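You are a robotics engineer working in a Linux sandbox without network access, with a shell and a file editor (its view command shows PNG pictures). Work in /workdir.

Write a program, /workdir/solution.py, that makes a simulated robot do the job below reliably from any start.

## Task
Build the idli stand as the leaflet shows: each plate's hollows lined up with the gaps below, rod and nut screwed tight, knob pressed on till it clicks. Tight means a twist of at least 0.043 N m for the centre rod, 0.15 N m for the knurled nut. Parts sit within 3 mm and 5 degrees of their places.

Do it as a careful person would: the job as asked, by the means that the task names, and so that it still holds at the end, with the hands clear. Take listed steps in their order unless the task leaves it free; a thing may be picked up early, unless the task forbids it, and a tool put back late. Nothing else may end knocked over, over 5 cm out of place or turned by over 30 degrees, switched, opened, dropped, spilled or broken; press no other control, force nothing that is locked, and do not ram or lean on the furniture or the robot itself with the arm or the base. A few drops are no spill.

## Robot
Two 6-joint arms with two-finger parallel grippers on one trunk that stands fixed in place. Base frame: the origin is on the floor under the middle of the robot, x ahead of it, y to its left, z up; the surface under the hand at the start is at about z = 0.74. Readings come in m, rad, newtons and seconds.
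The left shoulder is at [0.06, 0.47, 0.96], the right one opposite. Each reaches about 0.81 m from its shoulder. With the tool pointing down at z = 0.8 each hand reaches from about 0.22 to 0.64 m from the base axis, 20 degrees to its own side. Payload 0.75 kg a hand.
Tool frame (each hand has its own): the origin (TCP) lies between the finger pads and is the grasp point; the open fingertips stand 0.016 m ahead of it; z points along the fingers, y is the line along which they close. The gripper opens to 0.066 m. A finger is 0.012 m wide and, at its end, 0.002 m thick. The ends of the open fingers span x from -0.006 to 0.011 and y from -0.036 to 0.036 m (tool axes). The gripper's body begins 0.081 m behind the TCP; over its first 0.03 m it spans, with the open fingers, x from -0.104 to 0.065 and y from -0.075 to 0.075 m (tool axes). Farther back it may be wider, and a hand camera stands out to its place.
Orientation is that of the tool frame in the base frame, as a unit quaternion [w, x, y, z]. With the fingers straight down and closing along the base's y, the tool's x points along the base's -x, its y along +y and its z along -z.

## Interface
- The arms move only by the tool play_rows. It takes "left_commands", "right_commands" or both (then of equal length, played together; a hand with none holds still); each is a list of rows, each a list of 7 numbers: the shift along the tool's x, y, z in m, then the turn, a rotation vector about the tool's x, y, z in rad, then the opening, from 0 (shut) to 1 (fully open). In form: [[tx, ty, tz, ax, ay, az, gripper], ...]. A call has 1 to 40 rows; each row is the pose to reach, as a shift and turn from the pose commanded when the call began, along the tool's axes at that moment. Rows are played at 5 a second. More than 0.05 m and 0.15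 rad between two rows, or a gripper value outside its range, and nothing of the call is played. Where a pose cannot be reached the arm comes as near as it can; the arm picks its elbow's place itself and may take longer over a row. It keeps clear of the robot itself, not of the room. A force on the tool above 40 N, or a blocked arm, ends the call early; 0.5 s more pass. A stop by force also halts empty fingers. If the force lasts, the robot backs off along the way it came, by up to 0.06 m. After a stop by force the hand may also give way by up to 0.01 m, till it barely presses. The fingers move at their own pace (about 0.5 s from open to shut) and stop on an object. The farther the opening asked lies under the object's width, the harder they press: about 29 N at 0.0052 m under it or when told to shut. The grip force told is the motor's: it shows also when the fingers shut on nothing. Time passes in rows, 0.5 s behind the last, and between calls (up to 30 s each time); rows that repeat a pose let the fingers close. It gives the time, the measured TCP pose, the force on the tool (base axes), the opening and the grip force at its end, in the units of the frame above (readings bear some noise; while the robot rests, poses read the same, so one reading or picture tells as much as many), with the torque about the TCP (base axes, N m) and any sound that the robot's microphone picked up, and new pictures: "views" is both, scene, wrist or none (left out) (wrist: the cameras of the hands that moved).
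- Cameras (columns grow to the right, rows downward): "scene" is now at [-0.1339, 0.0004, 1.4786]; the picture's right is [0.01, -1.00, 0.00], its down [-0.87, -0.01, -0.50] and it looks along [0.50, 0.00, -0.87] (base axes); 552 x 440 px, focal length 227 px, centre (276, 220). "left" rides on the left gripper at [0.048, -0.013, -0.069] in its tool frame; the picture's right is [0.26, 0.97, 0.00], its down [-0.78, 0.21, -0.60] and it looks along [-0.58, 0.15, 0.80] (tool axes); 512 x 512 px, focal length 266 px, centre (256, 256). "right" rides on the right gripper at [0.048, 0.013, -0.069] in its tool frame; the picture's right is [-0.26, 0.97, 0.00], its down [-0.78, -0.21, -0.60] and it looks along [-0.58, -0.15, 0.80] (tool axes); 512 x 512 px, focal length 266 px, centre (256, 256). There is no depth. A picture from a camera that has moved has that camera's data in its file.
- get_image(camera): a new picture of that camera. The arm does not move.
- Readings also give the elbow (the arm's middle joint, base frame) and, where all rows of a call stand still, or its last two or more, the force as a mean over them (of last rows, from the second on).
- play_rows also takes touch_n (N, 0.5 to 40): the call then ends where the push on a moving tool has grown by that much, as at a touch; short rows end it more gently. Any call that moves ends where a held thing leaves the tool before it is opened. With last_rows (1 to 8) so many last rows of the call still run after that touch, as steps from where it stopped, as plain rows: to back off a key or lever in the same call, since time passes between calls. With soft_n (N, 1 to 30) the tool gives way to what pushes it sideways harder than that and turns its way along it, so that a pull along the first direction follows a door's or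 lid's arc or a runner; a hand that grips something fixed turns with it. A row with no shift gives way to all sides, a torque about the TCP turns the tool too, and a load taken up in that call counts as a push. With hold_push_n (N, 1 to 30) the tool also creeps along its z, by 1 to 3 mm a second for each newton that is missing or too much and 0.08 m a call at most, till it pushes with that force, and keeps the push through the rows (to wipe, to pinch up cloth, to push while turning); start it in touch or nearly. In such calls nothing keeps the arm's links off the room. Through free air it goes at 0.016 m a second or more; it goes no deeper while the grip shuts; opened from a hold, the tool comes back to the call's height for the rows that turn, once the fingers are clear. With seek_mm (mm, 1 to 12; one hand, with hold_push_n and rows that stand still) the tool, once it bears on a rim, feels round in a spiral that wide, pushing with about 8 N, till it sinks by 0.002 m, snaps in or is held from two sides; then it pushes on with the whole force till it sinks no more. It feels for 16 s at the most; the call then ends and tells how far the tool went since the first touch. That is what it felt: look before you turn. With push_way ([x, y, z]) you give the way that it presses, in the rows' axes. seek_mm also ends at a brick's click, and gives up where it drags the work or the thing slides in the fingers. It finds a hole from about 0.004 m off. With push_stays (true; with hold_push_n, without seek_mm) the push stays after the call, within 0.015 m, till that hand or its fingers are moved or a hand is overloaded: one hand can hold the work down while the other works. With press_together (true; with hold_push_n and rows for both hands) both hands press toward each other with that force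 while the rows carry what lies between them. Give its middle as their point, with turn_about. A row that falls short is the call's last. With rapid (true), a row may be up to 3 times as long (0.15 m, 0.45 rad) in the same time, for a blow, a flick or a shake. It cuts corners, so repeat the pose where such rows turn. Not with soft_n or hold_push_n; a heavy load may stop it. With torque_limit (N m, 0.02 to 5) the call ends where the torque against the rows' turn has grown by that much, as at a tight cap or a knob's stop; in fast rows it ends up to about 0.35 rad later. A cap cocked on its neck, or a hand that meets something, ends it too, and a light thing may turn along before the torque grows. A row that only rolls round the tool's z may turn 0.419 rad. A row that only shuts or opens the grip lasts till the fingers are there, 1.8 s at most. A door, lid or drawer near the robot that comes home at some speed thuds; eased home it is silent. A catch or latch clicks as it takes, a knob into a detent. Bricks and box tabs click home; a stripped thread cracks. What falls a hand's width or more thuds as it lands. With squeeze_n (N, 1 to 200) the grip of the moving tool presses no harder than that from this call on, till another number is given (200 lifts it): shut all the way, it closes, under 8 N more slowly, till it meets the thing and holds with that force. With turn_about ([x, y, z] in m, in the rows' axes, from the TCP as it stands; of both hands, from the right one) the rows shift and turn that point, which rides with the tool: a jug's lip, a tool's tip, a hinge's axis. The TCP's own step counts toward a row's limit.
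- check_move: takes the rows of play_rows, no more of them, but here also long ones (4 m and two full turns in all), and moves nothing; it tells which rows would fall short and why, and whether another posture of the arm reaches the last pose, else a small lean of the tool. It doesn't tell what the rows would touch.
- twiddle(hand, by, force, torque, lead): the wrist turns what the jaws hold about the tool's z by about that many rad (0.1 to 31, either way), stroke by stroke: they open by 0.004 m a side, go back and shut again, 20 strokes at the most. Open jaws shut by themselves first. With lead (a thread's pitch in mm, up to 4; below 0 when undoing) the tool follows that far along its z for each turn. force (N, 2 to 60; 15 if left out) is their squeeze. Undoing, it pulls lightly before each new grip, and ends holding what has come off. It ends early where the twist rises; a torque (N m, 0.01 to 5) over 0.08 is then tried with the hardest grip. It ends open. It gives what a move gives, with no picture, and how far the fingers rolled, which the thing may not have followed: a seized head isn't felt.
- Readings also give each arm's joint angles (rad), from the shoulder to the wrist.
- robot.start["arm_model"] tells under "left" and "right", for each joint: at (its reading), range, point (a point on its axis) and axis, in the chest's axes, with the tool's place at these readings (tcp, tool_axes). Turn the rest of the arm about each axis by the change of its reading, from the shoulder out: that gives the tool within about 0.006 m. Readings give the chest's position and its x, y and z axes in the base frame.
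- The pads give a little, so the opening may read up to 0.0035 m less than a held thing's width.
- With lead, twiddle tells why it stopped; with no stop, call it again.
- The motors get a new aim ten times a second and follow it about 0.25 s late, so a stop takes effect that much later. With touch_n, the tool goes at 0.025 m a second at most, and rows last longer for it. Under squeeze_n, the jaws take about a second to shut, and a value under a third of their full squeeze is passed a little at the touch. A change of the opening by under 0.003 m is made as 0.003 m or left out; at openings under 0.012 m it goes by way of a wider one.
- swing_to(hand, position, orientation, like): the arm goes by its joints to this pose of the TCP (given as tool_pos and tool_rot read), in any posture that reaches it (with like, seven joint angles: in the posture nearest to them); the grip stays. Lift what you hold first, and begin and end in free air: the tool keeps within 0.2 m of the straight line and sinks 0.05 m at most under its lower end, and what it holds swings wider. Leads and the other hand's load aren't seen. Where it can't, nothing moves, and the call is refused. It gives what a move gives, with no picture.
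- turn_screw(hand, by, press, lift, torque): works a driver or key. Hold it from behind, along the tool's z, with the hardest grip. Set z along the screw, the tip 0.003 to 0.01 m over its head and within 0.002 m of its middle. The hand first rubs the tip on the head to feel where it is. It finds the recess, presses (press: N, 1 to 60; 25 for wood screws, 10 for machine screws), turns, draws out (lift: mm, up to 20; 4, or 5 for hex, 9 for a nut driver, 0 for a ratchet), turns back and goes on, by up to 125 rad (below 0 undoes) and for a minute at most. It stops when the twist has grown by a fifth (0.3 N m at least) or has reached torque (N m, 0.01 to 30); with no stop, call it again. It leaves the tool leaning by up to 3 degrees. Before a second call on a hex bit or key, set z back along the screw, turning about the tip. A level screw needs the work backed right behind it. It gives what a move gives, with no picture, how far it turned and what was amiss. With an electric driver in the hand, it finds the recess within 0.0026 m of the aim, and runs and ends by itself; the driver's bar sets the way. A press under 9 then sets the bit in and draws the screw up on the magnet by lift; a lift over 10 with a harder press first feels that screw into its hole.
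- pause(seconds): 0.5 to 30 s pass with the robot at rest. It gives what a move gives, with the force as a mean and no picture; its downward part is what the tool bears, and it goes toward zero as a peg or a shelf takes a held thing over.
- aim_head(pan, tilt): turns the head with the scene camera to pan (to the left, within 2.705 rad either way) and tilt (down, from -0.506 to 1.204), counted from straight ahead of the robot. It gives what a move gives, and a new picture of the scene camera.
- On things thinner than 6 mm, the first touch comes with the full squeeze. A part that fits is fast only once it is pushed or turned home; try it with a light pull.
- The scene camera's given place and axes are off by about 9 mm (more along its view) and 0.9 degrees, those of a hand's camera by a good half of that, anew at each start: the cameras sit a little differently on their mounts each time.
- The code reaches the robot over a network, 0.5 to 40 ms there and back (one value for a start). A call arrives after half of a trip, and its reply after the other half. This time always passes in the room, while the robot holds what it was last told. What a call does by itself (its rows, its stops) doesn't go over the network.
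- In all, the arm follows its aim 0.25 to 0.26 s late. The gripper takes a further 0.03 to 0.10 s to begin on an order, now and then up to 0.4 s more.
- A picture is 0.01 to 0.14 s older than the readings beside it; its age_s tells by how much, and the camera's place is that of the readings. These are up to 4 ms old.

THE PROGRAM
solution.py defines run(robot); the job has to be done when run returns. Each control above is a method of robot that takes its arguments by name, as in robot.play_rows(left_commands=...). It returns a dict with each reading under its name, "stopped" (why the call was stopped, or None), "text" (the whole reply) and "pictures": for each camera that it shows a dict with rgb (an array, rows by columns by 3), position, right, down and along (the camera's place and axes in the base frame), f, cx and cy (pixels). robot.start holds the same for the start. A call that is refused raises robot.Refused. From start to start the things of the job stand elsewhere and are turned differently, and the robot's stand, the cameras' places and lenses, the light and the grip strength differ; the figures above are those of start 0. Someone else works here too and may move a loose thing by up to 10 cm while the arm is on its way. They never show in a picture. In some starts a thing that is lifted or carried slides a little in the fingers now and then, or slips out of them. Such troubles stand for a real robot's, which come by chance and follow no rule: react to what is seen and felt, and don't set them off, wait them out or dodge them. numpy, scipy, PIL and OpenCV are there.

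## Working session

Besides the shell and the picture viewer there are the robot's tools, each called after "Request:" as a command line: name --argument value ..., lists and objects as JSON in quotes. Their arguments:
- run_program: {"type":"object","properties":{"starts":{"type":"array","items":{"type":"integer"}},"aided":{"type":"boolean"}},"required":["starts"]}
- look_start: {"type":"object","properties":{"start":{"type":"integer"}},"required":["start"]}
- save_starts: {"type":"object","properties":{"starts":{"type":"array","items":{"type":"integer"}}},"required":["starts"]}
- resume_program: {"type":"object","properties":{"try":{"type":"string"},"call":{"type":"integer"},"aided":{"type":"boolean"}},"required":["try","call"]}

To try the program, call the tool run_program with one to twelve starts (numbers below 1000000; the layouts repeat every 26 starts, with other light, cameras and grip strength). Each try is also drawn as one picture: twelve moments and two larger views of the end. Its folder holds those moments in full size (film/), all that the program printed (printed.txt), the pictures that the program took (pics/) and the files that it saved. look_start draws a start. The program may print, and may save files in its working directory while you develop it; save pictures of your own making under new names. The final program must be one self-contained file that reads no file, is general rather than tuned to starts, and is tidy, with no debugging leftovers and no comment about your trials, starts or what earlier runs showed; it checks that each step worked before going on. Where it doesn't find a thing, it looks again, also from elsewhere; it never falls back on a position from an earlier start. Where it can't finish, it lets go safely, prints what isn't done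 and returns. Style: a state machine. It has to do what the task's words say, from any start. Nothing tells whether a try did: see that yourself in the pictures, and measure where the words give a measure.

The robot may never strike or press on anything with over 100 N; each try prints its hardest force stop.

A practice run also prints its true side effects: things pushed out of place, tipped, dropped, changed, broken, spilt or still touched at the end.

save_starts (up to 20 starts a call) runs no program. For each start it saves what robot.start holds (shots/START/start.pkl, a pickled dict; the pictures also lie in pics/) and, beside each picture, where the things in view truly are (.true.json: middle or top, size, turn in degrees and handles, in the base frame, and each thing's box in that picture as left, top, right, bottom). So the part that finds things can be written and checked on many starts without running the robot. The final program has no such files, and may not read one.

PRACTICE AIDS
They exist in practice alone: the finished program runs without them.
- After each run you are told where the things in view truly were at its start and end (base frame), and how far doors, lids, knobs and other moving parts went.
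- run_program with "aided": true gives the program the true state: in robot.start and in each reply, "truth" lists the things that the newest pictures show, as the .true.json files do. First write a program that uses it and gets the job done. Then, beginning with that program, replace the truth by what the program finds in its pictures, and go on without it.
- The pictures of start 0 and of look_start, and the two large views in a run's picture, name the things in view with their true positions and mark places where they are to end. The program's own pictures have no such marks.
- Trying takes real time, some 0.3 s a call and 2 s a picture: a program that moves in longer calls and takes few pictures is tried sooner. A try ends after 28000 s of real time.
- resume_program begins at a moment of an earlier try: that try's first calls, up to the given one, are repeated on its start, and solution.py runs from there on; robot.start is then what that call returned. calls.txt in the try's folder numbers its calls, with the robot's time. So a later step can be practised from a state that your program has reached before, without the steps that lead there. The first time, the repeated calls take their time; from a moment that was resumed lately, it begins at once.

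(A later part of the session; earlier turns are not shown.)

```bash
cd /workdir && cat src/60_job.py
```

```text
# ------------------------------------------------------------ state machine

LEAD = 1.25 * MM                             # of both threads
MOST_TROUBLES, MOST_DETOURS = 7, 16          # in a row, without any headway


class State(Enum):
    CALIBRATE = auto()
    SURVEY = auto()
    CHOOSE = auto()
    EXAMINE = auto()
    PICK = auto()
    SET_DOWN = auto()
    PLANT_ROD = auto()
    THREAD = auto()
    INSPECT = auto()
    ALIGN = auto()
    SCREW = auto()
    TIGHTEN_ROD = auto()
    TIGHTEN_NUT = auto()
    PRESS = auto()
    RECOVER = auto()
    FINISH = auto()
    DONE = auto()


class Job:
    """The states; each does one step, checks it and names the next."""

    def __init__(self, robot):
        self.robot = robot
        self.arms = [Arm(robot, side) for side in SIDES]
        self.world = self.site = self.plan = self.hold = self.views = None
        self.working = None                  # the arm that is not parked
        self.witness = None                  # the arm that last saw the stand
        self.unchecked = None                # the part that was put on or turned since then
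        self.fast = []                       # the parts that have been screwed tight or pressed home
        self.rod_in_socket = True
        self.troubles = self.detours = 0     # since the last headway

    def use(self, arm):
        """Park the other arm, so that only one is over the board."""
        if self.working not in (None, arm):
            travel(self.working, self.world, PARKED)
            arm.sync()
        self.working = arm
        return arm

    def nearest(self, place):
        return min(self.arms, key=lambda arm: flat(place - SHOULDER[arm.side]))

    def calibrate(self):
        """Find the board, and learn from pictures of it where the hands and their cameras truly are."""
        for arm in self.arms:
            arm.sync()
        for arm in self.arms:
            arm.follow(arm.joint_path(arm.aim, PARKED))
        for pan, tilt in GLANCES:
            picture = self.robot.aim_head(pan=pan, tilt=tilt)["pictures"]["scene"]
            board = find_board(View(picture, np.array(picture["position"]), camera_axes(picture)))
            if board is not None:
                break
        else:
            raise Trouble("the board is not to be seen")
        self.views = []
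        for arm in self.arms:
            for q in SURVEY + RANDOM.uniform(-0.05, 0.05, SURVEY.shape) * (self.troubles > 0):
                arm.follow(arm.joint_path(arm.aim, q))
                self.views.append(arm.look())
            arm.follow(arm.joint_path(arm.aim, PARKED))
        board, miss = calibrate(self.views, board)
        if miss > 1.0:
            raise Trouble("the pictures of the board don't agree")
        self.world = World(board)
        return State.SURVEY

    def tour(self):
        """Pictures of the whole table, each time from somewhat other places."""
        views = []
        for arm in sorted(self.arms, key=lambda arm: arm is not self.working):
            self.use(arm).opening = FULL_OPENING
            for q in SURVEY + RANDOM.uniform(-0.06, 0.06, SURVEY.shape):
                if route(arm, self.world, q):
                    travel(arm, self.world, q)
                    views.append(arm.look())
        return views

    def survey(self):
        """Find the fixtures and every part that is not yet built in."""
        world = self.world
        views, self.views = self.views or self.tour(), None
        for view in views:
            hide(view, world.built)
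        wanted = ORDER[len(world.built):]
        table = Map(world, views)
        known = [part for part in world.loose if part.kind in GREY]
        world.front, world.loose, world.posts = table.table_front(), [], world.posts[:0]
        for kind in (PLATE, FOOT, SOCKET, SLEEVE):
            world.loose += table.sightings(kind, 1 if kind is SOCKET else wanted.count(kind))
        world.posts = table.leaflet()
        greys = table.sightings(NUT, 6)
        world.loose += greys
        world.posts = np.vstack([world.posts, table.pegs()])
        for socket in [part for part in world.loose if part.kind is SOCKET]:
            world.loose.remove(socket)
            world.posts = np.vstack([world.posts, [*socket.pos[:2], SOCKET.radius, socket.pos[2] + SOCKET.above]])
            world.loose += [Part(ROD, at_height(socket.pos, BOARD_Z + ROD.rest))] * self.rod_in_socket
        found = [part for part in known if any(flat(part.pos - guess.pos) < 8 * MM for guess in greys)]
        unknown = [guess for guess in greys if all(flat(part.pos - guess.pos) >= 8 * MM for part in found)]
        found += self.tell_apart(unknown, [kind for kind in GREY if kind in wanted and all(p.kind is not kind for p in found)])
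        world.loose = [part for part in world.loose if part not in greys] + found
        return State.CHOOSE

    def close_looks(self, place):
        """Two close pictures of a place, from different sides."""
        arm = self.use(self.nearest(place))
        first = look_at(arm, self.world, place, 0.15)
        return [first, look_at(arm, self.world, place, 0.15, first)]

    def tell_apart(self, guesses, kinds):
        """Look closely at the small grey things, the likeliest first, till these kinds are among them."""
        fits, best = [], []
        for guess in sorted(guesses[:len(kinds)], key=lambda part: part.pos[1]) + guesses[len(kinds):]:
            if len(best) == len(kinds):
                break
            views = self.close_looks(guess.pos)
            fits.append({kind: locate(self.world, kind, guess.pos, views) for kind in kinds})
            choices = [[fit[kind] for fit, kind in zip(order, kinds) if fit and fit[kind].match > 2 * LEAST_MATCH]
                       for order in itertools.permutations(fits + [None] * (len(kinds) - 1), len(kinds))]
            best = max(choices, key=lambda parts: sum(part.score for part in parts))
        return best

    def choose(self):
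        """Decide what comes next."""
        world, self.detours = self.world, self.detours + 1
        last = world.built[-1].kind if world.built else None
        if last in (ROD, NUT, KNOB) and last not in self.fast:
            return State.PRESS if last is KNOB else State.SCREW
        if last is KNOB:
            return State.FINISH
        if last and abs(self.misturn()) > 2.5 * DEG:
            return State.ALIGN
        self.site = self.site or choose_site(self.arms, world)
        self.plan = clearing_plan(self.arms, world, self.site)
        if self.plan:
            return State.PICK
        kind = ORDER[len(world.built)]
        parts = [part for part in world.loose if part.kind is kind]
        if not parts:
            raise Trouble("no %s is to be seen" % kind.name)
        goal, rise = (self.site, 0.0) if kind is FOOT else seat(world.built, kind)
        self.plan = fetch_plan(self.arms, world, parts, goal, rise, self.site)
        if self.plan is None and all(part.match for part in parts):
            raise Trouble("there is no way to bring the %s" % kind.name)
        return State.PICK if self.plan else State.EXAMINE

    def examine(self):
        """Look closely at the wanted parts; they may lie otherwise than it seemed from afar."""
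        for part in self.world.loose:
            if part.kind is ORDER[len(self.world.built)] and not part.match:
                self.sight(part, self.close_looks(at_height(part.pos, min(part.pos[2], BOARD_Z + 0.02))))
        return State.CHOOSE

    def see_stand(self, arm, view=None):
        """Take the stand's place and turn from its topmost wide part. A plate may also have turned on the rod."""
        world, wide = self.world, self.world.widest()
        seen = level_fit(wide, view or look_at(arm, world, wide.pos, 0.21))
        if seen.match < LEAST_MATCH:
            raise Trouble("the stand is not where it was")
        turn = wrap(seen.yaw - wide.yaw, wide.kind.period)
        alone = wide.kind is PLATE and flat(seen.pos - wide.pos) < 6 * MM and (wide is self.unchecked or abs(turn) > 3 * DEG)
        for part in world.built:
            part.pos = at_height(seen.pos, part.pos[2])
            part.rot = rot_z(turn) @ part.rot if part is wide or not alone else part.rot
        self.witness, self.unchecked = arm, None
        return seen

    def sight(self, part, views):
        """Take the part's pose from these pictures; the newest has to show it. A rod stands where its socket is."""
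        socketed = part.kind is ROD and self.rod_in_socket
        views = views[:1] if socketed else views
        seen = locate(self.world, SOCKET if socketed else part.kind, part.pos, views)
        part.match = rated(seen, views[-1:]).match
        if part.match < LEAST_MATCH:
            raise Trouble("the %s is not where it was" % part.kind.name)
        part.pos, part.rot = (at_height(seen.pos, part.pos[2]), part.rot) if socketed else (seen.pos, seen.rot)

    def replan(self):
        """The same move, with the grasp fitted to the part's newest pose; None if it doesn't do any more."""
        old, arm, world = self.plan, self.plan.arm, self.world
        options = grasps(arm, world, old.part)
        for option in options:
            option.cost += 0.7 * np.linalg.norm(vector_of(old.rot.T @ option.rot))
        plan = cheapest(world, options, old.goals, old.rise)
        if plan is not None:
            plan.final, self.plan = old.final, plan
        return plan

    def pick(self):
        """Look at the part from afar and from just over it, take it and lift it."""
        world, part, arm = self.world, self.plan.part, self.use(self.plan.arm)
        if world.built and self.plan.final and self.witness is not arm:
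            self.see_stand(arm)
        low = at_height(part.pos, min(part.pos[2], BOARD_Z + 0.02))
        views = [look_at(arm, world, low, {PLATE: 0.21, FOOT: 0.21, ROD: 0.26}.get(part.kind, 0.15))]
        for _ in range(4):
            self.sight(part, views)
            plan = self.replan()
            if plan is None:
                if len(views) > 1:
                    return State.CHOOSE
                views.append(look_at(arm, world, low, 0.17, views[0]))
                continue
            hover = plan.pos + (HOVER + 15 * MM * (part.kind is ROD)) * UP
            if np.linalg.norm(hover - arm.pos) < 15 * MM and np.linalg.norm(vector_of(arm.rot.T @ plan.rot)) < 0.3:
                break
            arm.opening = opening_for(part.kind) + 20 * MM
            go_to(arm, world, hover, plan.rot)
            views = views[:2] + [arm.look()]
        else:
            raise Trouble("the pose of the %s is unclear" % part.kind.name)
        self.hold = close_on(arm, part, plan.pos, plan.rot)
        world.loose.remove(part)
        self.rod_in_socket &= part.kind is not ROD
        arm.heard = ""
        arm.line(arm.pos + HOVER * UP, arm.rot, step=0.01)
        check_hold(arm, part.kind)
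        if not plan.final or part.kind is FOOT:
            return State.SET_DOWN
        return State.PLANT_ROD if part.kind is ROD else State.THREAD

    def bring(self, goals, rise):
        """Carry the held part to that far over the handiest of the goals, and see how it is held.

        Gives this goal and the picture.
        """
        arm, kind = self.plan.arm, self.hold.kind
        _, goal = placing(arm, self.world, self.hold, goals, rise)
        if goal is None:
            raise Trouble("there is no way to place the %s" % kind.name)
        pos, rot = tool_for(self.hold, goal)
        pos = pos + rise * UP
        if kind is ROD and self.plan.final:
            pos = pos + between_legs(self.world.built[0], pos + rot @ arm.mount[0], goal.pos + (rise - 0.13) * UP)
        go_to(arm, self.world, pos, rot, self.hold)
        check_hold(arm, kind)
        view = arm.look()
        self.hold = seen_hold(self.hold, view)
        return goal, view

    def set_down(self):
        """Put the held part on the board."""
        arm = self.plan.arm
        goal, _ = self.bring(self.plan.goals, HOVER)
        pos, rot = tool_for(self.hold, goal)
        arm.line(pos + 6 * MM * UP, rot, step=0.012)
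        arm.settle(pos + 5 * MM * UP, rot, within=(2 * MM,) * 3)
        lower(arm, pos - 2 * MM * UP, rot, step=3 * MM)
        check_hold(arm, goal.kind)
        goal.pos = at_height(arm.point(self.hold.pos), goal.pos[2])
        self.hold = None
        (self.world.built if self.plan.final else self.world.loose).append(goal)
        let_go(arm)
        return State.INSPECT if self.plan.final else State.CHOOSE

    def foot_hangs(self, arm, view):
        """Whether the picture shows the foot on the held rod's stud rather than on the board."""
        foot, rod = self.world.built[0], carried(self.hold, arm.pos, arm.rot)
        hide(view, [rod], 0)
        down, up = (search([Part(FOOT, pos, foot.rot)], [view], [0.006, 0.006, 0.001, 0.03, 0.03, 0.1], 1200)
                    for pos in (foot.pos, rod.pos - rod.axis * (ROD.below + FOOT.above)))
        return up.score > down.score and up.match > LEAST_MATCH

    def plant_rod(self):
        """Set the rod's stud into the foot; it has caught when the foot rises with it."""
        arm, world, foot = self.plan.arm, self.world, self.world.built[0]
        for aim in np.vstack([np.zeros(3), aims(4, 2 * MM)]):
            goal, view = self.bring(turned(seat(world.built, ROD)[0]), HOVER)
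            if not self.foot_hangs(arm, view):
                self.see_stand(arm, view)
                goal.pos = at_height(foot.pos, goal.pos[2]) + aim
                pos, rot = tool_for(self.hold, goal)
                arm.line(at_height(pos, arm.pos[2] - 3 * MM), rot, step=0.012)
                lower(arm, pos + 8 * MM * UP, rot, step=6 * MM)
                lower(arm, pos - 8 * MM * UP, rot, step=3 * MM)
                self.hold.pos -= self.hold.axis * (arm.pos[2] - pos[2])
                arm.line(arm.pos + 20 * MM * UP, rot, step=0.006)
                check_hold(arm, ROD)
                if not self.foot_hangs(arm, arm.look()):
                    continue
            pos, rot = tool_for(self.hold, goal)
            lower(arm, pos - 1 * MM * UP, rot, step=5 * MM)
            self.hold = None
            world.built.append(goal)
            let_go(arm)
            return State.SCREW
        raise Trouble("the rod doesn't catch in the foot")

    def thread(self):
        """Lower the held part over the rod's tip till it is felt to sit where it belongs."""
        arm, world, kind = self.plan.arm, self.world, self.hold.kind
        target, rise = seat(world.built, kind)
        for aim in aims(3, 2.5 * MM):
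            goal, _ = self.bring(turned(target), rise + 25 * MM)
            pos, rot = tool_for(self.hold, goal)
            seated = slide_on(arm, pos + aim, rot, rise)
            check_hold(arm, kind)
            if seated:
                self.hold, self.unchecked = None, goal
                world.built.append(goal)
                let_go(arm)
                return State.INSPECT
            arm.line(pos + (rise + 25 * MM) * UP, rot, step=0.008)
        raise Trouble("the %s doesn't go down the rod" % kind.name)

    def inspect(self):
        """Look at the stand; a part that has just been put on has to show on it."""
        world, arm = self.world, self.working
        view = look_at(arm, world, world.widest().pos, 0.21)
        if world.built[-1] is self.unchecked and not on_stand(self.unchecked, view):
            raise Trouble("the %s is not on the rod" % world.built.pop().kind.name)
        self.see_stand(arm, view)
        return State.CHOOSE

    def misturn(self):
        """How far the top plate has to turn to lie right, as long as it is free to."""
        built = self.world.built
        if built[-1].kind not in (PLATE, SLEEVE):
            return 0.0
        level = len(built) - 1 - (built[-1].kind is SLEEVE)
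        return wrap(seat(built[:level], PLATE)[0].yaw - built[level].yaw, PLATE.period)

    def align(self):
        """Turn the top plate on the rod till its hollows lie over the gaps below."""
        world, plate = self.world, self.world.widest()
        goal = Part(PLATE, plate.pos, rot_z(self.misturn()) @ plate.rot)
        plan = cheapest(world, [plan for arm in self.arms for plan in grasps(arm, world, plate)], [goal])
        if plan is None:
            raise Trouble("there is no way to turn the plate")
        arm = self.use(plan.arm)
        if self.witness is not arm:
            self.see_stand(arm)
            return State.CHOOSE
        arm.opening = opening_for(PLATE) + 20 * MM
        go_to(arm, world, plan.pos + HOVER * UP, plan.rot)
        self.see_stand(arm, arm.look())
        pos, goal.pos, self.unchecked = plan.pos + plate.pos - goal.pos, plate.pos, plate
        pos, rot = tool_for(close_on(arm, plate, pos, plan.rot), goal)
        arm.line(arm.pos + 5 * MM * UP, arm.rot)
        arm.line(pos + 5 * MM * UP, rot, step=0.01)
        lower(arm, pos - 2 * MM * UP, rot, step=3 * MM)
        plate.rot = goal.rot
        let_go(arm)
        return State.INSPECT

    def screw(self):
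        """Run the rod or the nut down its thread, stroke by stroke."""
        world, part = self.world, self.world.built[-1]
        arm = self.use(self.nearest(part.pos))
        if self.witness is not arm or part.kind is ROD:
            self.see_stand(arm)
        home = seat(world.built[:-1], part.kind)[0].pos[2] - THREAD_RUN
        pos, rot = from_above(arm, part)
        arm.opening = 2 * part.kind.radius + 10 * MM
        go_to(arm, world, at_height(pos, BOARD_Z + ROD_TOP + 28 * MM), rot)
        arm.line(pos + 3 * MM * UP, rot, step=0.008)
        if part.kind is NUT:
            arm.settle(pos, rot)
            arm.grip(0)
            if holds(arm, ROD):
                raise Trouble("the %s is not on the rod" % world.built.pop().kind.name)
        tight = False
        while part.pos[2] - home > LEAD / 10 and not tight:
            turn, tight = stroke(arm, part, min((part.pos[2] - home) / LEAD * 2 * np.pi, 2 * STROKE), FAST_STEP)
            part.pos[2] -= turn / (2 * np.pi) * LEAD
        if part.pos[2] - home > 2 * LEAD:
            raise Trouble("the %s jams before it is home" % part.kind.name)
        part.pos[2] = home
        return State.TIGHTEN_ROD if part.kind is ROD else State.TIGHTEN_NUT

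    def tighten_rod(self):
        """Turn the rod by its collar till it is tight, and on to its stop, so that the nut can't drag it round later."""
        world, rod, arm = self.world, self.world.built[-1], self.working
        let_go(arm)
        for _ in range(2):
            self.see_stand(arm)
            collar = Part(COLLAR, at_height(rod.pos, BOARD_Z + COLLAR_TOP - 3 * MM))
            plan = collar_grasp(arm, world, collar)
            arm.opening = opening_for(COLLAR)
            go_to(arm, world, plan.pos + HOVER * UP, plan.rot)
            close_on(arm, collar, plan.pos, plan.rot)
            tight = swivel(arm, collar.pos, COLLAR_TURN - 0.15, torque_limit=TIGHT[ROD] + TWIST_MARGIN)
            if tight:
                swivel(arm, collar.pos, 0.15)
                self.fast.append(ROD)
            let_go(arm)
            if tight:
                return State.INSPECT
        rod.pos[2] += LEAD
        raise Trouble("the rod doesn't get tight")

    def tighten_nut(self):
        """Turn the nut on slowly, till two strokes have ended at the twist that is asked for."""
        nut, arm = self.world.built[-1], self.working
        tight_strokes = 0
        for _ in range(5):
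            tight_strokes += stroke(arm, nut, 39 * SLOW_STEP, SLOW_STEP)[1]
            if tight_strokes == 2:
                self.fast.append(NUT)
                let_go(arm)
                return State.INSPECT
        nut.pos[2] += LEAD
        raise Trouble("the nut doesn't get tight")

    def press(self):
        """Push on the knob with the shut fingers, harder and harder till it is heard to snap home."""
        knob = self.world.built[-1]
        arm = self.use(self.nearest(knob.pos))
        if self.witness is not arm:
            self.see_stand(arm)
        rot = tool_rot(bearing(knob.pos - SHOULDER[arm.side]), 0.3)
        pos = knob.pos + KNOB.above * UP - rot @ FINGER_END
        arm.opening = 0
        go_to(arm, self.world, pos + 25 * MM * UP, rot)
        arm.line(pos + 6 * MM * UP, rot, step=0.008)
        arm.settle(pos + 4 * MM * UP, rot, within=(1 * MM,) * 3)
        if lower(arm, pos - 9 * MM * UP, rot):
            raise Trouble("the %s is not on the rod" % self.world.built.pop().kind.name)
        touching = arm.q.copy()
        for force in (12, 16, 20, 24, 28):
            arm.bear_down(force, touching)
            if "snap" in arm.heard + self.plan.arm.heard:
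                self.fast.append(KNOB)
                let_go(arm)
                arm.opening = FULL_OPENING
                return State.CHOOSE
        raise Trouble("the knob doesn't click")

    def recover(self):
        """Draw back and put down what is still in the fingers; else look for it on the rod, or at everything afresh."""
        arm, world, hold = self.working, self.world, self.hold
        self.witness = None
        if world is None:
            return State.CALIBRATE
        part = hold and carried(hold, arm.pos, arm.rot)
        at_rod = hold and len(world.built) > 1 and flat(part.pos - world.built[0].pos) < 0.02
        if hold and holds(arm, hold.kind):
            rise = BOARD_Z + (ROD_TOP if at_rod else 0.03) + part.kind.rest + 15 * MM - part.pos[2]
            if rise > 0:
                arm.line(arm.pos + rise * UP, arm.rot, step=0.008)
            if part.kind is ROD and self.plan.final:
                return State.PLANT_ROD
            self.plan = way_down(world, self.plan, hold, self.site)
            return State.SET_DOWN
        self.hold = None
        if at_rod:
            self.unchecked = seat(world.built, part.kind)[0]
            world.built.append(self.unchecked)
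        if arm is not None:
            let_go(arm)
        return State.INSPECT if at_rod else State.SURVEY

    def finish(self):
        """Put down what is still held, take the hands out of the way, and tell what is left undone."""
        built = self.world.built if self.world else []
        undone = [part.kind.name + " not made fast" for part in built if part.kind in (ROD, NUT, KNOB) and part.kind not in self.fast]
        undone += [kind.name + " not put on" for kind in ORDER[len(built):]]
        if undone:
            print("Not done:", ", ".join(undone))
        arm = self.working
        if arm and not arm.opening:
            with contextlib.suppress(Trouble, self.robot.Refused):
                lower(arm, at_height(arm.pos, BOARD_Z + 0.015), arm.rot, step=6 * MM)
            with contextlib.suppress(Trouble, self.robot.Refused):
                let_go(arm)
        if arm:
            with contextlib.suppress(Trouble, self.robot.Refused):
                travel(arm, self.world, PARKED)
        return State.DONE

    def headway(self):
        return len(self.world.built) + len(self.fast) if self.world else 0

    def run(self, state=State.CALIBRATE):
        while state is not State.DONE:
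            before = self.headway()
            try:
                state = getattr(self, state.name.lower())()
            except (Trouble, self.robot.Refused) as trouble:
                print("%s: %s" % (state.name, trouble))
                self.troubles, state = self.troubles + 1, State.RECOVER
            if self.headway() > before:
                self.troubles = self.detours = 0
            if (self.troubles > MOST_TROUBLES or self.detours > MOST_DETOURS) and state is not State.DONE:
                state = State.FINISH


def run(robot):
    Job(robot).run()
```

```bash
cd /workdir && cat src/50_hands.py
```

```text
# ----------------------------------------------------------------- handling

TIGHT = {ROD: 0.043, NUT: 0.15}              # N m
TWIST_MARGIN = 0.015
BEARING = 5.5                                # N; this keeps the foot from turning along
FAST_STEP, SLOW_STEP = 0.4, 0.03             # rad a row; after a stop in fast rows the wrist swings back
STROKE = 2.7                                 # how far the wrist rolls to either side when screwing
TOUCH = 5.5                                  # N; friction alone reads as less while an arm sinks
FINGER_END = np.array([9, 0, 16]) * MM       # the corner of the shut fingers that presses


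def load_of(hold):
    """Spheres that fill a held part, in the tool frame."""
    spheres = hold.spheres()
    return np.c_[hold.pos + spheres[:, :3] @ hold.rot.T, spheres[:, 3]]


def go_to(arm, world, pos, rot, hold=None):
    goal = arm.joints_for(pos, rot)
    if goal is None:
        raise Trouble("a pose is out of reach")
    travel(arm, world, goal, hold and load_of(hold))


def look_at(arm, world, target, distance, earlier=None):
    """A close picture of the target: from above, or from well aside of an earlier one."""
    def cost(choice):
        q, ray = choice
        aspect = angle_between(ray, -UP) if earlier is None else abs(angle_between(ray, target - earlier.pos) - 0.7)
        return 2 * aspect + 0.3 * np.abs(q - arm.aim).max() + 0.2 * abs(q[5])

    arm.opening = FULL_OPENING
    for farther in (0.0, 0.05, 0.1):
        for q, _ in sorted(viewpoints(arm, world, target, distance + farther), key=cost)[:8]:
            if route(arm, world, q):
                travel(arm, world, q)
                return arm.look()
    raise Trouble("the %s arm finds no place to look from" % arm.side)


def holds(arm, kind):
    return abs(arm.gap + 1 * MM - 2 * kind.radius) < 2.5 * MM


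def check_hold(arm, kind):
    if not holds(arm, kind):
        raise Trouble("the %s is not in the fingers" % kind.name)


def close_on(arm, part, pos, rot):
    """Come down on the part with the fingers just wide enough, and shut them; gives the hold."""
    arm.opening = opening_for(part.kind)
    arm.line(pos + 20 * MM * UP, rot, step=0.012)
    arm.settle(pos + 20 * MM * UP, rot, within=(1.5 * MM, 1.5 * MM, 2.5 * MM))
    arm.line(pos + 3 * MM * UP, rot, step=0.007)
    arm.settle(pos + 0.5 * MM * UP, rot)
    arm.grip(0)
    check_hold(arm, part.kind)
    return hold_of(part, arm.pos, arm.rot)


def seen_hold(hold, view):
    """The hold as this picture of the hand shows it. Now and then a part slides down or pivots between the pads."""
    views, grip = [hand_view(view)], GRIP - hold.pos
    slide, pivot = (30, 0.1) if hold.kind is ROD else (9, 0.3)
    doubt = np.array([0.5 * MM, 0.2 * MM, 0.5 * MM, 0.005, 0.03, 0.1 * (hold.kind.period > 0)])
    slid = [Part(hold.kind, GRIP - rot_y(angle) @ (grip + hold.axis * way * MM), rot_y(angle) @ hold.rot)
            for way in range(-3, slide + 1) for angle in np.linspace(-pivot, pivot, 21)]
    kept = polish(search([hold], views, doubt * [2, 1, 2, 1, 0.5, 1], 300), views, doubt, hold)
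    found = polish(search(slid, views, doubt * [1, 1, 1, 1, 0.4, 1], 3000), views, doubt)
    if found.score > kept.score + 15 and found.match > 3 * LEAST_MATCH:
        return found
    return kept if kept.match > LEAST_MATCH else hold


def on_stand(part, view):
    """Whether the picture bears out that the part is on the stand. The washer shows by hiding the sleeve under it."""
    if part.kind in (SLEEVE, WASHER):
        top = part.pos + part.kind.above * UP + np.vstack([ring(12) * 6 * MM, ring(8) * 4 * MM])
        return (sample(layers(view, "brass"), view.project(top))[:, 0].mean() > 0.15) == (part.kind is SLEEVE)
    return part.kind is not PLATE or level_fit(part, view).match > 0


def between_legs(foot, eye, collar):
    """The least shift of the hand that shows the rod's collar against the felt, not against the foot."""
    behind = collar + (collar - eye) * (collar[2] - BOARD_Z) / (eye[2] - collar[2])
    spots = [foot.pos + 0.05 * heading(foot.yaw + a * DEG) for a in (60, 180, 300)]
    return min((at_height(spot - behind, 0) for spot in spots), key=flat)


def lower(arm, pos, rot, step=2 * MM):
    """Step down till the tool is at this height, steering it after each free step; False if something holds it up."""
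    z = arm.pose_at(arm.aim)[0][2]
    stalled = arm.pos[2] - z > 6 * MM
    while arm.pos[2] > pos[2] + 0.5 * MM:
        before, drop = arm.pos[2], np.clip(z - pos[2], 2 * MM, step)
        if before - z > 12 * MM or (stalled and arm.push > TOUCH) or arm.joints_for(at_height(pos, z - drop), rot) is None:
            return False
        z -= drop
        arm.line(at_height(pos, z), rot, step=max(step / 2, 4 * MM), free=False)
        stalled = before - arm.pos[2] < drop / 2
        if not stalled and arm.push < TOUCH:
            arm.learn()
            z = arm.pos[2]
    return True


def work_down(arm, pos, rot, step):
    """Lower a part on the rod; where it sits up on an edge, stir it lightly in widening circles till it slips on."""
    for radius in np.array([1.0, 1.7, 2.5]) * MM:
        if lower(arm, pos, rot, step):
            return True
        centre = at_height(pos, max(arm.pose_at(arm.aim)[0][2], arm.pos[2] - 4 * MM))
        circle = np.vstack([ring(8) * radius * np.minimum(np.arange(1, 9) / 3, 1)[:, None], np.zeros(3)])
        path = [arm.joints_for(centre + offset, rot) for offset in circle]
        arm.follow([q for q in path if q is not None])
    return lower(arm, pos, rot, step)


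def slide_on(arm, pos, rot, rise):
    """Bring the held part over the rod's tip and down to its seat, rise lower; tells whether it got there."""
    for height, step in ((rise + 6 * MM, 5 * MM), (rise - 7 * MM, 3 * MM), (rise - 30 * MM, 6 * MM),
                         (14 * MM, 25 * MM), (3 * MM, 4 * MM)):
        if not work_down(arm, pos + max(height, 3 * MM) * UP, rot, step):
            break
    else:
        lower(arm, pos - 5 * MM * UP, rot, step=3 * MM)
    return -4 * MM < arm.pos[2] - pos[2] < min(10 * MM, rise - 5 * MM)


def aims(count, radius):
    """Offsets for one try after another: none at first, and then all round."""
    return np.vstack([np.zeros(3), ring(count) @ rot_z(RANDOM.uniform(0, 2 * np.pi)) * radius])


def let_go(arm):
    """Ease off, open the fingers and draw them clear."""
    arm.bear_down(0, arm.q)
    if not arm.opening:
        arm.grip(arm.gap + 16 * MM)
    back = unit(UP - arm.rot[:, 2]) if arm.rot[2, 2] > -0.9 else UP
    for way, distance in ((back, HOVER), (UP, HOVER), (UP, HOVER / 2)):
        path = arm.line_path(arm.aim, arm.pos + way * distance, arm.rot, step=0.012)
        if path:
            arm.follow(path)
            arm.learn()
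            return


def from_above(arm, part):
    """The pose in which a stroke on the rod or the nut begins."""
    rot = tool_rot(bearing(part.pos - SHOULDER[arm.side]), 0, -STROKE)
    return part.pos + UP * (GRIP[2] + (8 * MM if part.kind is ROD else 1.5 * MM)), rot


def stroke(arm, part, span, step):
    """Screw the part in by span, bearing down so that the foot stays; gives the turn, and whether it was too tight."""
    arm.settle(*from_above(arm, part))
    arm.grip(0)
    check_hold(arm, part.kind)
    start = arm.rolled
    arm.bear_down(BEARING, arm.q)
    tight = bool(arm.roll(span, step, torque_limit=TIGHT[part.kind] + TWIST_MARGIN)["stopped"])
    arm.bear_down(0, arm.q)
    turn = arm.rolled - start
    arm.grip(2 * part.kind.radius + 10 * MM)
    arm.roll(-turn)
    return turn, tight


def swivel(arm, centre, span, **options):
    """Swing the tool slowly round an upright axis, the way that screws in, bearing down; True if a twist ended it."""
    turns = [rot_z(-angle) for angle in np.arange(1, span / SLOW_STEP) * SLOW_STEP]
    path = [arm.joints_for(centre + turn @ (arm.pos - centre), turn @ arm.rot) for turn in turns]
    arm.bear_down(BEARING, arm.q)
    return bool(arm.follow(list(itertools.takewhile(lambda q: q is not None, path)), force=BEARING, **options)["stopped"])
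```

```bash
cd /workdir && cat src/45_plan.py src/40_route.py
```

```text
# ----------------------------------------------------------------- grasping

ORDER = [FOOT, ROD] + [PLATE, SLEEVE] * 5 + [WASHER, NUT, KNOB]
ROD_TOP = 0.205                              # over the board, with the rod screwed home
COLLAR_TOP = 0.038
TIP_LENGTH = 12 * MM                         # of the rod's plain tip, above its thread
THREAD_RUN = 7.5 * MM                        # from where a thread catches till it is home
KNOB_DEPTH = 9 * MM                          # how far the knob slips over the tip before it has to be pressed
PITCHES = np.arange(-24, 25) * 0.13          # of the tool against a part's axis
AZIMUTHS = np.arange(36) * 10 * DEG
HOVER = 45 * MM
COLLAR_TURN = 0.9                            # the most that the rod is turned in one grasp of its collar


def carried(hold, pos, rot):
    """Where a part that is held like this lies at this pose of the tool."""
    return Part(hold.kind, pos + rot @ hold.pos, rot @ hold.rot)


def hold_of(part, pos, rot):
    """The part in the frame of a tool that closes on it: centred, and square to the pads."""
    place, axes = rot.T @ (part.pos - pos), rot.T @ part.rot
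    if part.kind.two_ways and axes[2, 2] > 0:
        axes = axes @ UPSIDE_DOWN
    square = rot_y(np.arctan2(axes[0, 2], axes[2, 2]))
    if part.kind.period:
        square = turn_onto(axes[:, 2], square[:, 2]) @ axes
    return Part(part.kind, place * [1, 0, 1], square)


def tool_for(hold, goal):
    """The pose of the tool that brings a held part to the goal."""
    rot = goal.rot @ hold.rot.T
    return goal.pos - rot @ hold.pos, rot


def opening_for(kind):
    return 2 * kind.radius + 15 * MM


def effort(arm, world, columns, pos, rot, rises, opening):
    """What it costs to work at this pose and to rise from it; infinite where the arm can't or would touch."""
    postures = []
    for rise in rises:
        q = arm.joints_for(pos + rise * UP, rot)
        if q is None or (postures and np.abs(q - postures[-1]).max() > 1.0):
            return np.inf
        postures.append(q)
    spheres = arm_spheres(arm, postures[0], opening)
    tips = world.room(spheres[:4], columns)
    body = min(world.room(spheres[4:], columns), arm.platform_room(postures[0], pos) - 4 * MM)
    if tips < 0 or body < 4 * MM:
        return np.inf
    _, _, elbow, twist, bend, roll = np.abs(postures).T
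    strain = (3 * np.maximum(0.8 - elbow, 0) + 4 * np.maximum(0.7 - bend, 0) + 0.3 * twist
              + 0.1 * roll + 2 * np.maximum(roll - 2.4, 0))
    return strain.max() + 0.5 * ramp(tips, 4 * MM, 0) + ramp(body, 15 * MM, 4 * MM) + 0.5 * (rot[2, 0] > 0.1)


@dataclass
class Plan:
    """How an arm takes a part, and the pose that it is to bring it to."""
    arm: Arm
    part: Part
    pos: np.ndarray
    rot: np.ndarray
    cost: float
    goal: Part = None
    goals: list = None                       # all the poses that would do
    rise: float = HOVER                      # the height that the part comes down from
    final: bool = True

    @property
    def hold(self):
        return hold_of(self.part, self.pos, self.rot)


def grasps(arm, world, part):
    """The clear ways for this arm to take the part, the easiest first.

    Where there are none, it is taken nearer its top; one that lies may also be taken askew, as the pads square it up.
    """
    kind, columns, found = part.kind, world.columns(ignore=[part]), []
    lean = part.rot.T @ UP
    rises = (0, HOVER + 15 * MM * (kind is ROD))
    heights = np.array([3.5] if kind.period else [1.5, 3.0, 4.5]) * MM
    skews = [[0.0]] + [[-0.15, 0.15], [-0.3, 0.3]] * int(abs(lean[2]) < 0.5)
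    for extra, (pair, height) in enumerate(itertools.product(skews, heights)):
        for azimuth in AZIMUTHS + bearing(lean):
            if abs(heading(azimuth + np.pi / 2) @ lean) > 0.15:
                continue
            for skew, pitch in itertools.product(pair, PITCHES[(PITCHES > -0.1) & (PITCHES < 1)] if kind.period else PITCHES):
                rot = rot_z(skew) @ part.rot @ tool_rot(azimuth, pitch)
                if rot[2, 2] < -0.45:
                    pos = part.pos + height * UP - rot @ GRIP
                    cost = effort(arm, world, columns, pos, rot, rises, opening_for(kind)) + extra
                    cost += 4 * max(abs(pitch - 0.1) - 0.2, 0) * (kind is ROD)    # to keep its collar in sight
                    if cost < np.inf:
                        found.append(Plan(arm, part, pos, rot, cost))
        if found:
            break
    return sorted(found, key=lambda plan: plan.cost)


def turned(goal):
    """The poses of a part that all fill the same place."""
    turns = np.arange(3) * goal.kind.period if goal.kind.period else AZIMUTHS
    return [Part(goal.kind, goal.pos, rot_z(turn) @ goal.rot) for turn in turns]


def placing(arm, world, hold, goals, rise=HOVER, ignore=()):
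    """Among these poses the one that the held part is brought down to most easily, and the cost."""
    columns, best = world.columns(ignore), (np.inf, None)
    for goal in goals:
        pos, rot = tool_for(hold, goal)
        cost = effort(arm, world, columns, pos, rot, np.linspace(0, rise, 2 + int(rise / 0.06)), opening_for(hold.kind))
        if cost < best[0]:
            best = cost, goal
    return best


def cheapest(world, options, goals, rise=HOVER):
    """Among these grasps the one that makes for the easiest move to one of the goals; None if none does."""
    known, best = {}, None
    for plan in sorted(options, key=lambda plan: plan.cost):
        if best is not None and plan.cost > best.cost:
            break
        hold = plan.hold
        key = plan.arm, tuple(hold.rot.round(2).flat)
        if key not in known:
            known[key] = placing(plan.arm, world, hold, goals, rise, [plan.part])
        cost, goal = known[key]
        if goal is not None and (best is None or plan.cost + cost < best.cost):
            best = Plan(plan.arm, plan.part, plan.pos, plan.rot, plan.cost + cost, goal, goals, rise)
    return best


def collar_grasp(arm, world, collar):
    """The easiest way to take the rod's collar and swing round with it."""
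    options = grasps(arm, world, collar)
    for plan in options:
        turned_on = Part(COLLAR, collar.pos, rot_z(-COLLAR_TURN) @ plan.rot @ plan.hold.rot)
        plan.cost += placing(arm, world, plan.hold, [turned_on], 0.0)[0] + 2 * abs(plan.rot[2, 2] + 0.6)
    plan = min(options, key=lambda plan: plan.cost, default=None)
    if plan is None or plan.cost == np.inf:
        raise Trouble("the rod's collar is out of reach")
    return plan


# ----------------------------------------------------------------- planning

def seat(built, kind):
    """The pose in which the next part first rests on the stand, and how far above it the rod ends."""
    foot = built[0]
    if kind is ROD:
        return Part(kind, at_height(foot.pos, BOARD_Z + FOOT.rest + FOOT.above + ROD.below)), 0.0
    top = BOARD_Z + ROD_TOP
    stack = BOARD_Z + COLLAR_TOP + sum(part.kind.below + part.kind.above for part in built[2:])
    bottom = {NUT: stack + THREAD_RUN, KNOB: top - KNOB_DEPTH}.get(kind, stack)
    plates = sum(part.kind is PLATE for part in built)
    return Part(kind, at_height(foot.pos, bottom + kind.below), rot_z(foot.yaw + (plates + 1) * 60 * DEG)), top - bottom


def board_grid(world, step=0.01):
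    grid = np.mgrid[-0.16:0.161:step, -0.42:0.421:step].reshape(2, -1).T
    return at_height(world.board, BOARD_Z) + grid @ rot_z(world.board[2]).T[:2]


def gaps(points, columns):
    """How far each point lies from the nearest of these columns."""
    return (flat(points[:, None, :2] - columns[:, :2]) - columns[:, 2]).min(1, initial=1.0)


def keep_off(kind):
    """How far from the stand's axis a loose part has to lie to be picked up later."""
    return PLATE.extent + kind.extent + (6 if kind.period else 20) * MM


def choose_site(arms, world):
    """Where to build: one arm must work there from straight above, and the other must reach it."""
    points = board_grid(world)
    reach = np.array([flat(points - SHOULDER[arm.side]) for arm in arms])
    near, far = reach.min(0), reach.max(0)
    cost = (200 * np.maximum(near - 0.535, 0) + 15 * np.maximum(near - 0.5, 0) + 60 * np.maximum(far - 0.72, 0)
            + 10 * np.maximum(far - 0.66, 0) + 0.7 * (reach.argmin(0) > 0))
    for part in world.loose:
        lack = keep_off(part.kind) - flat(points - part.pos)
        if part.kind not in (FOOT, ROD):
            cost += (lack > 0) * {WASHER: 50, PLATE: 8}.get(part.kind, 1) + 0.4 * ramp(lack, -0.04, 0)
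    fixed = np.vstack([world.posts] + [part.columns() for part in world.loose if part.kind in (ROD, WASHER)])
    for point in points[np.argsort(cost)[:300]]:
        feet = stances(world, FOOT, point, 0.0)[:12]
        room = [min(world.inside(legs).min() - 4 * MM, gaps(legs, fixed).min() - 8 * MM) - legs[0, 2]
                for legs in (foot.columns() for foot in feet)]
        if max(room) > 0 and gaps(point[None], fixed)[0] > 0.04:
            return feet[np.argmax(room)]
    raise Trouble("there is no room for the stand")


def crowds(part, site):
    """Whether the part lies where the stand is to be."""
    return part.kind not in (FOOT, ROD) and flat(part.pos - site.pos) < keep_off(part.kind) - 3 * MM


def cramped(arms, world, part, site):
    """Whether the stand, once it is built, will keep the hands from the part."""
    if world.built or part.kind in (FOOT, ROD) or flat(part.pos - site.pos) > 0.25:
        return False
    later = copy.copy(world)
    later.posts = np.vstack([world.posts, [*site.pos[:2], PLATE.extent, BOARD_Z + ROD_TOP - 0.04]])
    later.loose = [other for other in world.loose if other.kind not in (FOOT, ROD)]
    return all(len(grasps(arm, later, part)) < 8 for arm in arms)


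def spare_spots(arm, world, part, site):
    """Free places on the board for this part, the handiest for this arm first."""
    points = board_grid(world, 0.02)
    room = np.minimum(gaps(points, world.columns(ignore=[part])) - 10 * MM, world.inside(points) - 10 * MM) - part.kind.extent
    clear = flat(points - site.pos) - keep_off(part.kind) - 0.02
    cost = (np.abs(flat(points - SHOULDER[arm.side]) - 0.46) + 2 * np.maximum(0.05 - room, 0)
            + np.maximum(0.08 - clear, 0) + 0.2 * flat(points - part.pos))
    spots = []
    for k in np.argsort(cost):
        if min(room[k], clear[k]) > 0 and all(flat(points[k] - spot) > 0.05 for spot in spots) and len(spots) < 4:
            spots.append(points[k])
    return spots


def stances(world, kind, spot, tilt):
    """The poses in which such a part can rest on this spot, tipped over by tilt."""
    stance = world.resting(kind, spot, rot_y(tilt))
    return [Part(kind, stance.pos, rot_z(a) @ stance.rot) for a in AZIMUTHS]


def resting_tilts(kind):
    """How far a part may be tipped over when it is put down, the best first."""
    return np.array([0] if kind.period else [94, -94] if kind is ROD else [0, 90, -90, 180]) * DEG


def put_aside(arms, world, part, site, useful, anyway=True):
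    """A plan that sets the part down elsewhere, as upright as it can, and if it can such that it is useful there."""
    options = {arm: grasps(arm, world, part) for arm in arms}
    others = copy.copy(world)
    others.loose = [other for other in world.loose if other is not part]
    fallback = None
    for tilt in resting_tilts(part.kind):
        for arm in sorted(arms, key=lambda arm: flat(part.pos - SHOULDER[arm.side])):
            for spot in spare_spots(arm, world, part, site) if options[arm] else ():
                plan = cheapest(world, options[arm], stances(world, part.kind, spot, tilt))
                if plan is not None:
                    plan.final, fallback = False, fallback or plan
                    if useful(others, plan.goal):
                        return plan
    return fallback if anyway else None


def clearing_plan(arms, world, site):
    """A plan that moves a part that is in the stand's way; None if there is nothing to be done."""
    def roomy(others, moved):
        return not cramped(arms, others, moved, site)

    for part in world.loose:
        if crowds(part, site) or (part.kind is not PLATE and cramped(arms, world, part, site)):
            plan = put_aside(arms, world, part, site, roomy, anyway=crowds(part, site))
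            if plan is not None:
                return plan
    return None


def way_down(world, plan, hold, site):
    """A plan that puts the held part down on a free place, as upright as it can, or else where it came from."""
    arm, part = plan.arm, plan.part
    choices = (stances(world, part.kind, spot, tilt) for tilt in resting_tilts(part.kind)
               for spot in spare_spots(arm, world, part, site))
    goals = next((goals for goals in choices if placing(arm, world, hold, goals)[1]), [part])
    return Plan(arm, part, plan.pos, plan.rot, 0.0, goals[0], goals, final=False)


def fetch_plan(arms, world, parts, goal, rise, site):
    """How to bring one of these parts to the goal, or first to a better place; None if there is no way."""
    def direct(world, parts):
        options = [plan for part in parts for arm in arms for plan in grasps(arm, world, part)]
        for plan in options:
            plan.cost += 3 * ramp(flat(plan.part.pos - site.pos), 0.15, 0.25)    # the nearest first, while the stand is low
        return cheapest(world, options, turned(goal), rise + HOVER)

    plan = direct(world, parts)
    for part in parts:
        plan = plan or put_aside(arms, world, part, site, lambda others, moved: direct(others, [moved]))
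    return plan
# ------------------------------------------------------------------ routes

VIEW_RAY = unit(np.array([0.0, -0.45, 1.0]))  # where in the picture the fingers hide least


def arm_spheres(arm, q, opening, load=None):
    """Spheres that fill the fingers, from their tips, the hand, what it holds and the forearm."""
    (elbow, wrist, pos), rot = arm.links_at(q)
    fingers = [[x, sign * (opening / 2 + y), z, r] for x, y, z, r in FINGER_BODY for sign in (-1, 1)]
    local = np.vstack([fingers, arm.body] + ([] if load is None else [load]))
    forearm = [[*(wrist + (elbow - wrist) * t), 0.045] for t in np.linspace(0, 1, 7)]
    return np.vstack([np.c_[pos + local[:, :3] @ rot.T, local[:, 3]], forearm])


def raised(arm, q, z):
    """The same posture with the tool lifted to z, drawn in as far as reach demands."""
    pos, rot = arm.pose_at(q)
    inward = unit(at_height(SHOULDER[arm.side] - pos, 0))
    for back in np.arange(0, 0.2, 0.015):
        lifted = arm.joints_for(at_height(pos, max(z, pos[2])) + inward * back, rot)
        if lifted is not None and np.abs(lifted - q)[3:].max() < 1.5:
            return lifted
    lifted = q.copy()
    lifted[1] -= max(z - pos[2], 0) / flat(pos - SHOULDER[arm.side])
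    return lifted


def route(arm, world, goal, load=None):
    """Rows that take the arm to these joints clear of everything; None if there are none."""
    columns = world.columns()

    def room(q):
        if q is not arm.aim and arm.platform_room(q, forward(arm.side, q)[0]) < 0:
            return -1.0
        return world.room(arm_spheres(arm, q, max(arm.opening, arm.gap), load), columns)

    def leg(start, end):
        if np.abs(end - start).max() < 1e-3:
            return []
        return arm.line_path(start, *arm.pose_at(end), step=0.028) or arm.joint_path(start, end)

    def way_out(q, z):
        """From q up to the height z: at once, or else after a first step up or back."""
        pos, rot = arm.pose_at(q)
        least = min(room(q) - 3 * MM, 0.012)
        for step in (None, 0.05 * UP, -0.03 * rot[:, 2], -0.06 * rot[:, 2]):
            drawn = q if step is None else arm.joints_for(pos + step, rot)
            if drawn is not None:
                rows = leg(q, drawn) + leg(drawn, raised(arm, drawn, z))
                if all(room(row) > least for row in rows):
                    return [q] + rows
        return None

    for z in (0.0, 0.85, 0.9, 0.96, 1.02, 1.08, 1.14, 1.2):
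        rise, sink = way_out(arm.aim, z), way_out(goal, z)
        if rise and sink:
            across = arm.joint_path(rise[-1], sink[-1])
            wanted = 0.025 if z or len(across) > 3 else min(room(arm.aim) - 3 * MM, room(goal) - 3 * MM, 0.025)
            if all(room(q) > wanted for q in across[:-1]):
                return rise[1:] + across + sink[-2::-1]
    return None


def travel(arm, world, goal, load=None):
    if arm.drift > 12:
        arm.sync()
    path = route(arm, world, goal, load)
    if path is None:
        raise Trouble("no clear way for the %s arm" % arm.side)
    arm.trim[:] = 0
    arm.follow(path)
    arm.learn()


def viewpoints(arm, world, target, distance, lowest=35 * DEG):
    """Clear postures that look at the target, each with the direction of its view."""
    place, axes = arm.camera_in_tool()
    outward, columns, found = bearing(target - SHOULDER[arm.side]), world.columns(), []
    for yaw in outward + np.arange(-1.5, 1.51, 0.25):
        for tilt in (-0.15, 0.05, 0.25, 0.45, 0.65):
            rot = tool_rot(yaw, tilt)
            ray = rot @ (VIEW_RAY @ axes)
            q = arm.joints_for(target - ray * distance - rot @ place, rot)
            if (q is not None and -ray[2] > np.sin(lowest)
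                    and world.room(arm_spheres(arm, q, FULL_OPENING), columns) > 0.02):
                found.append((q, ray))
    return found
```

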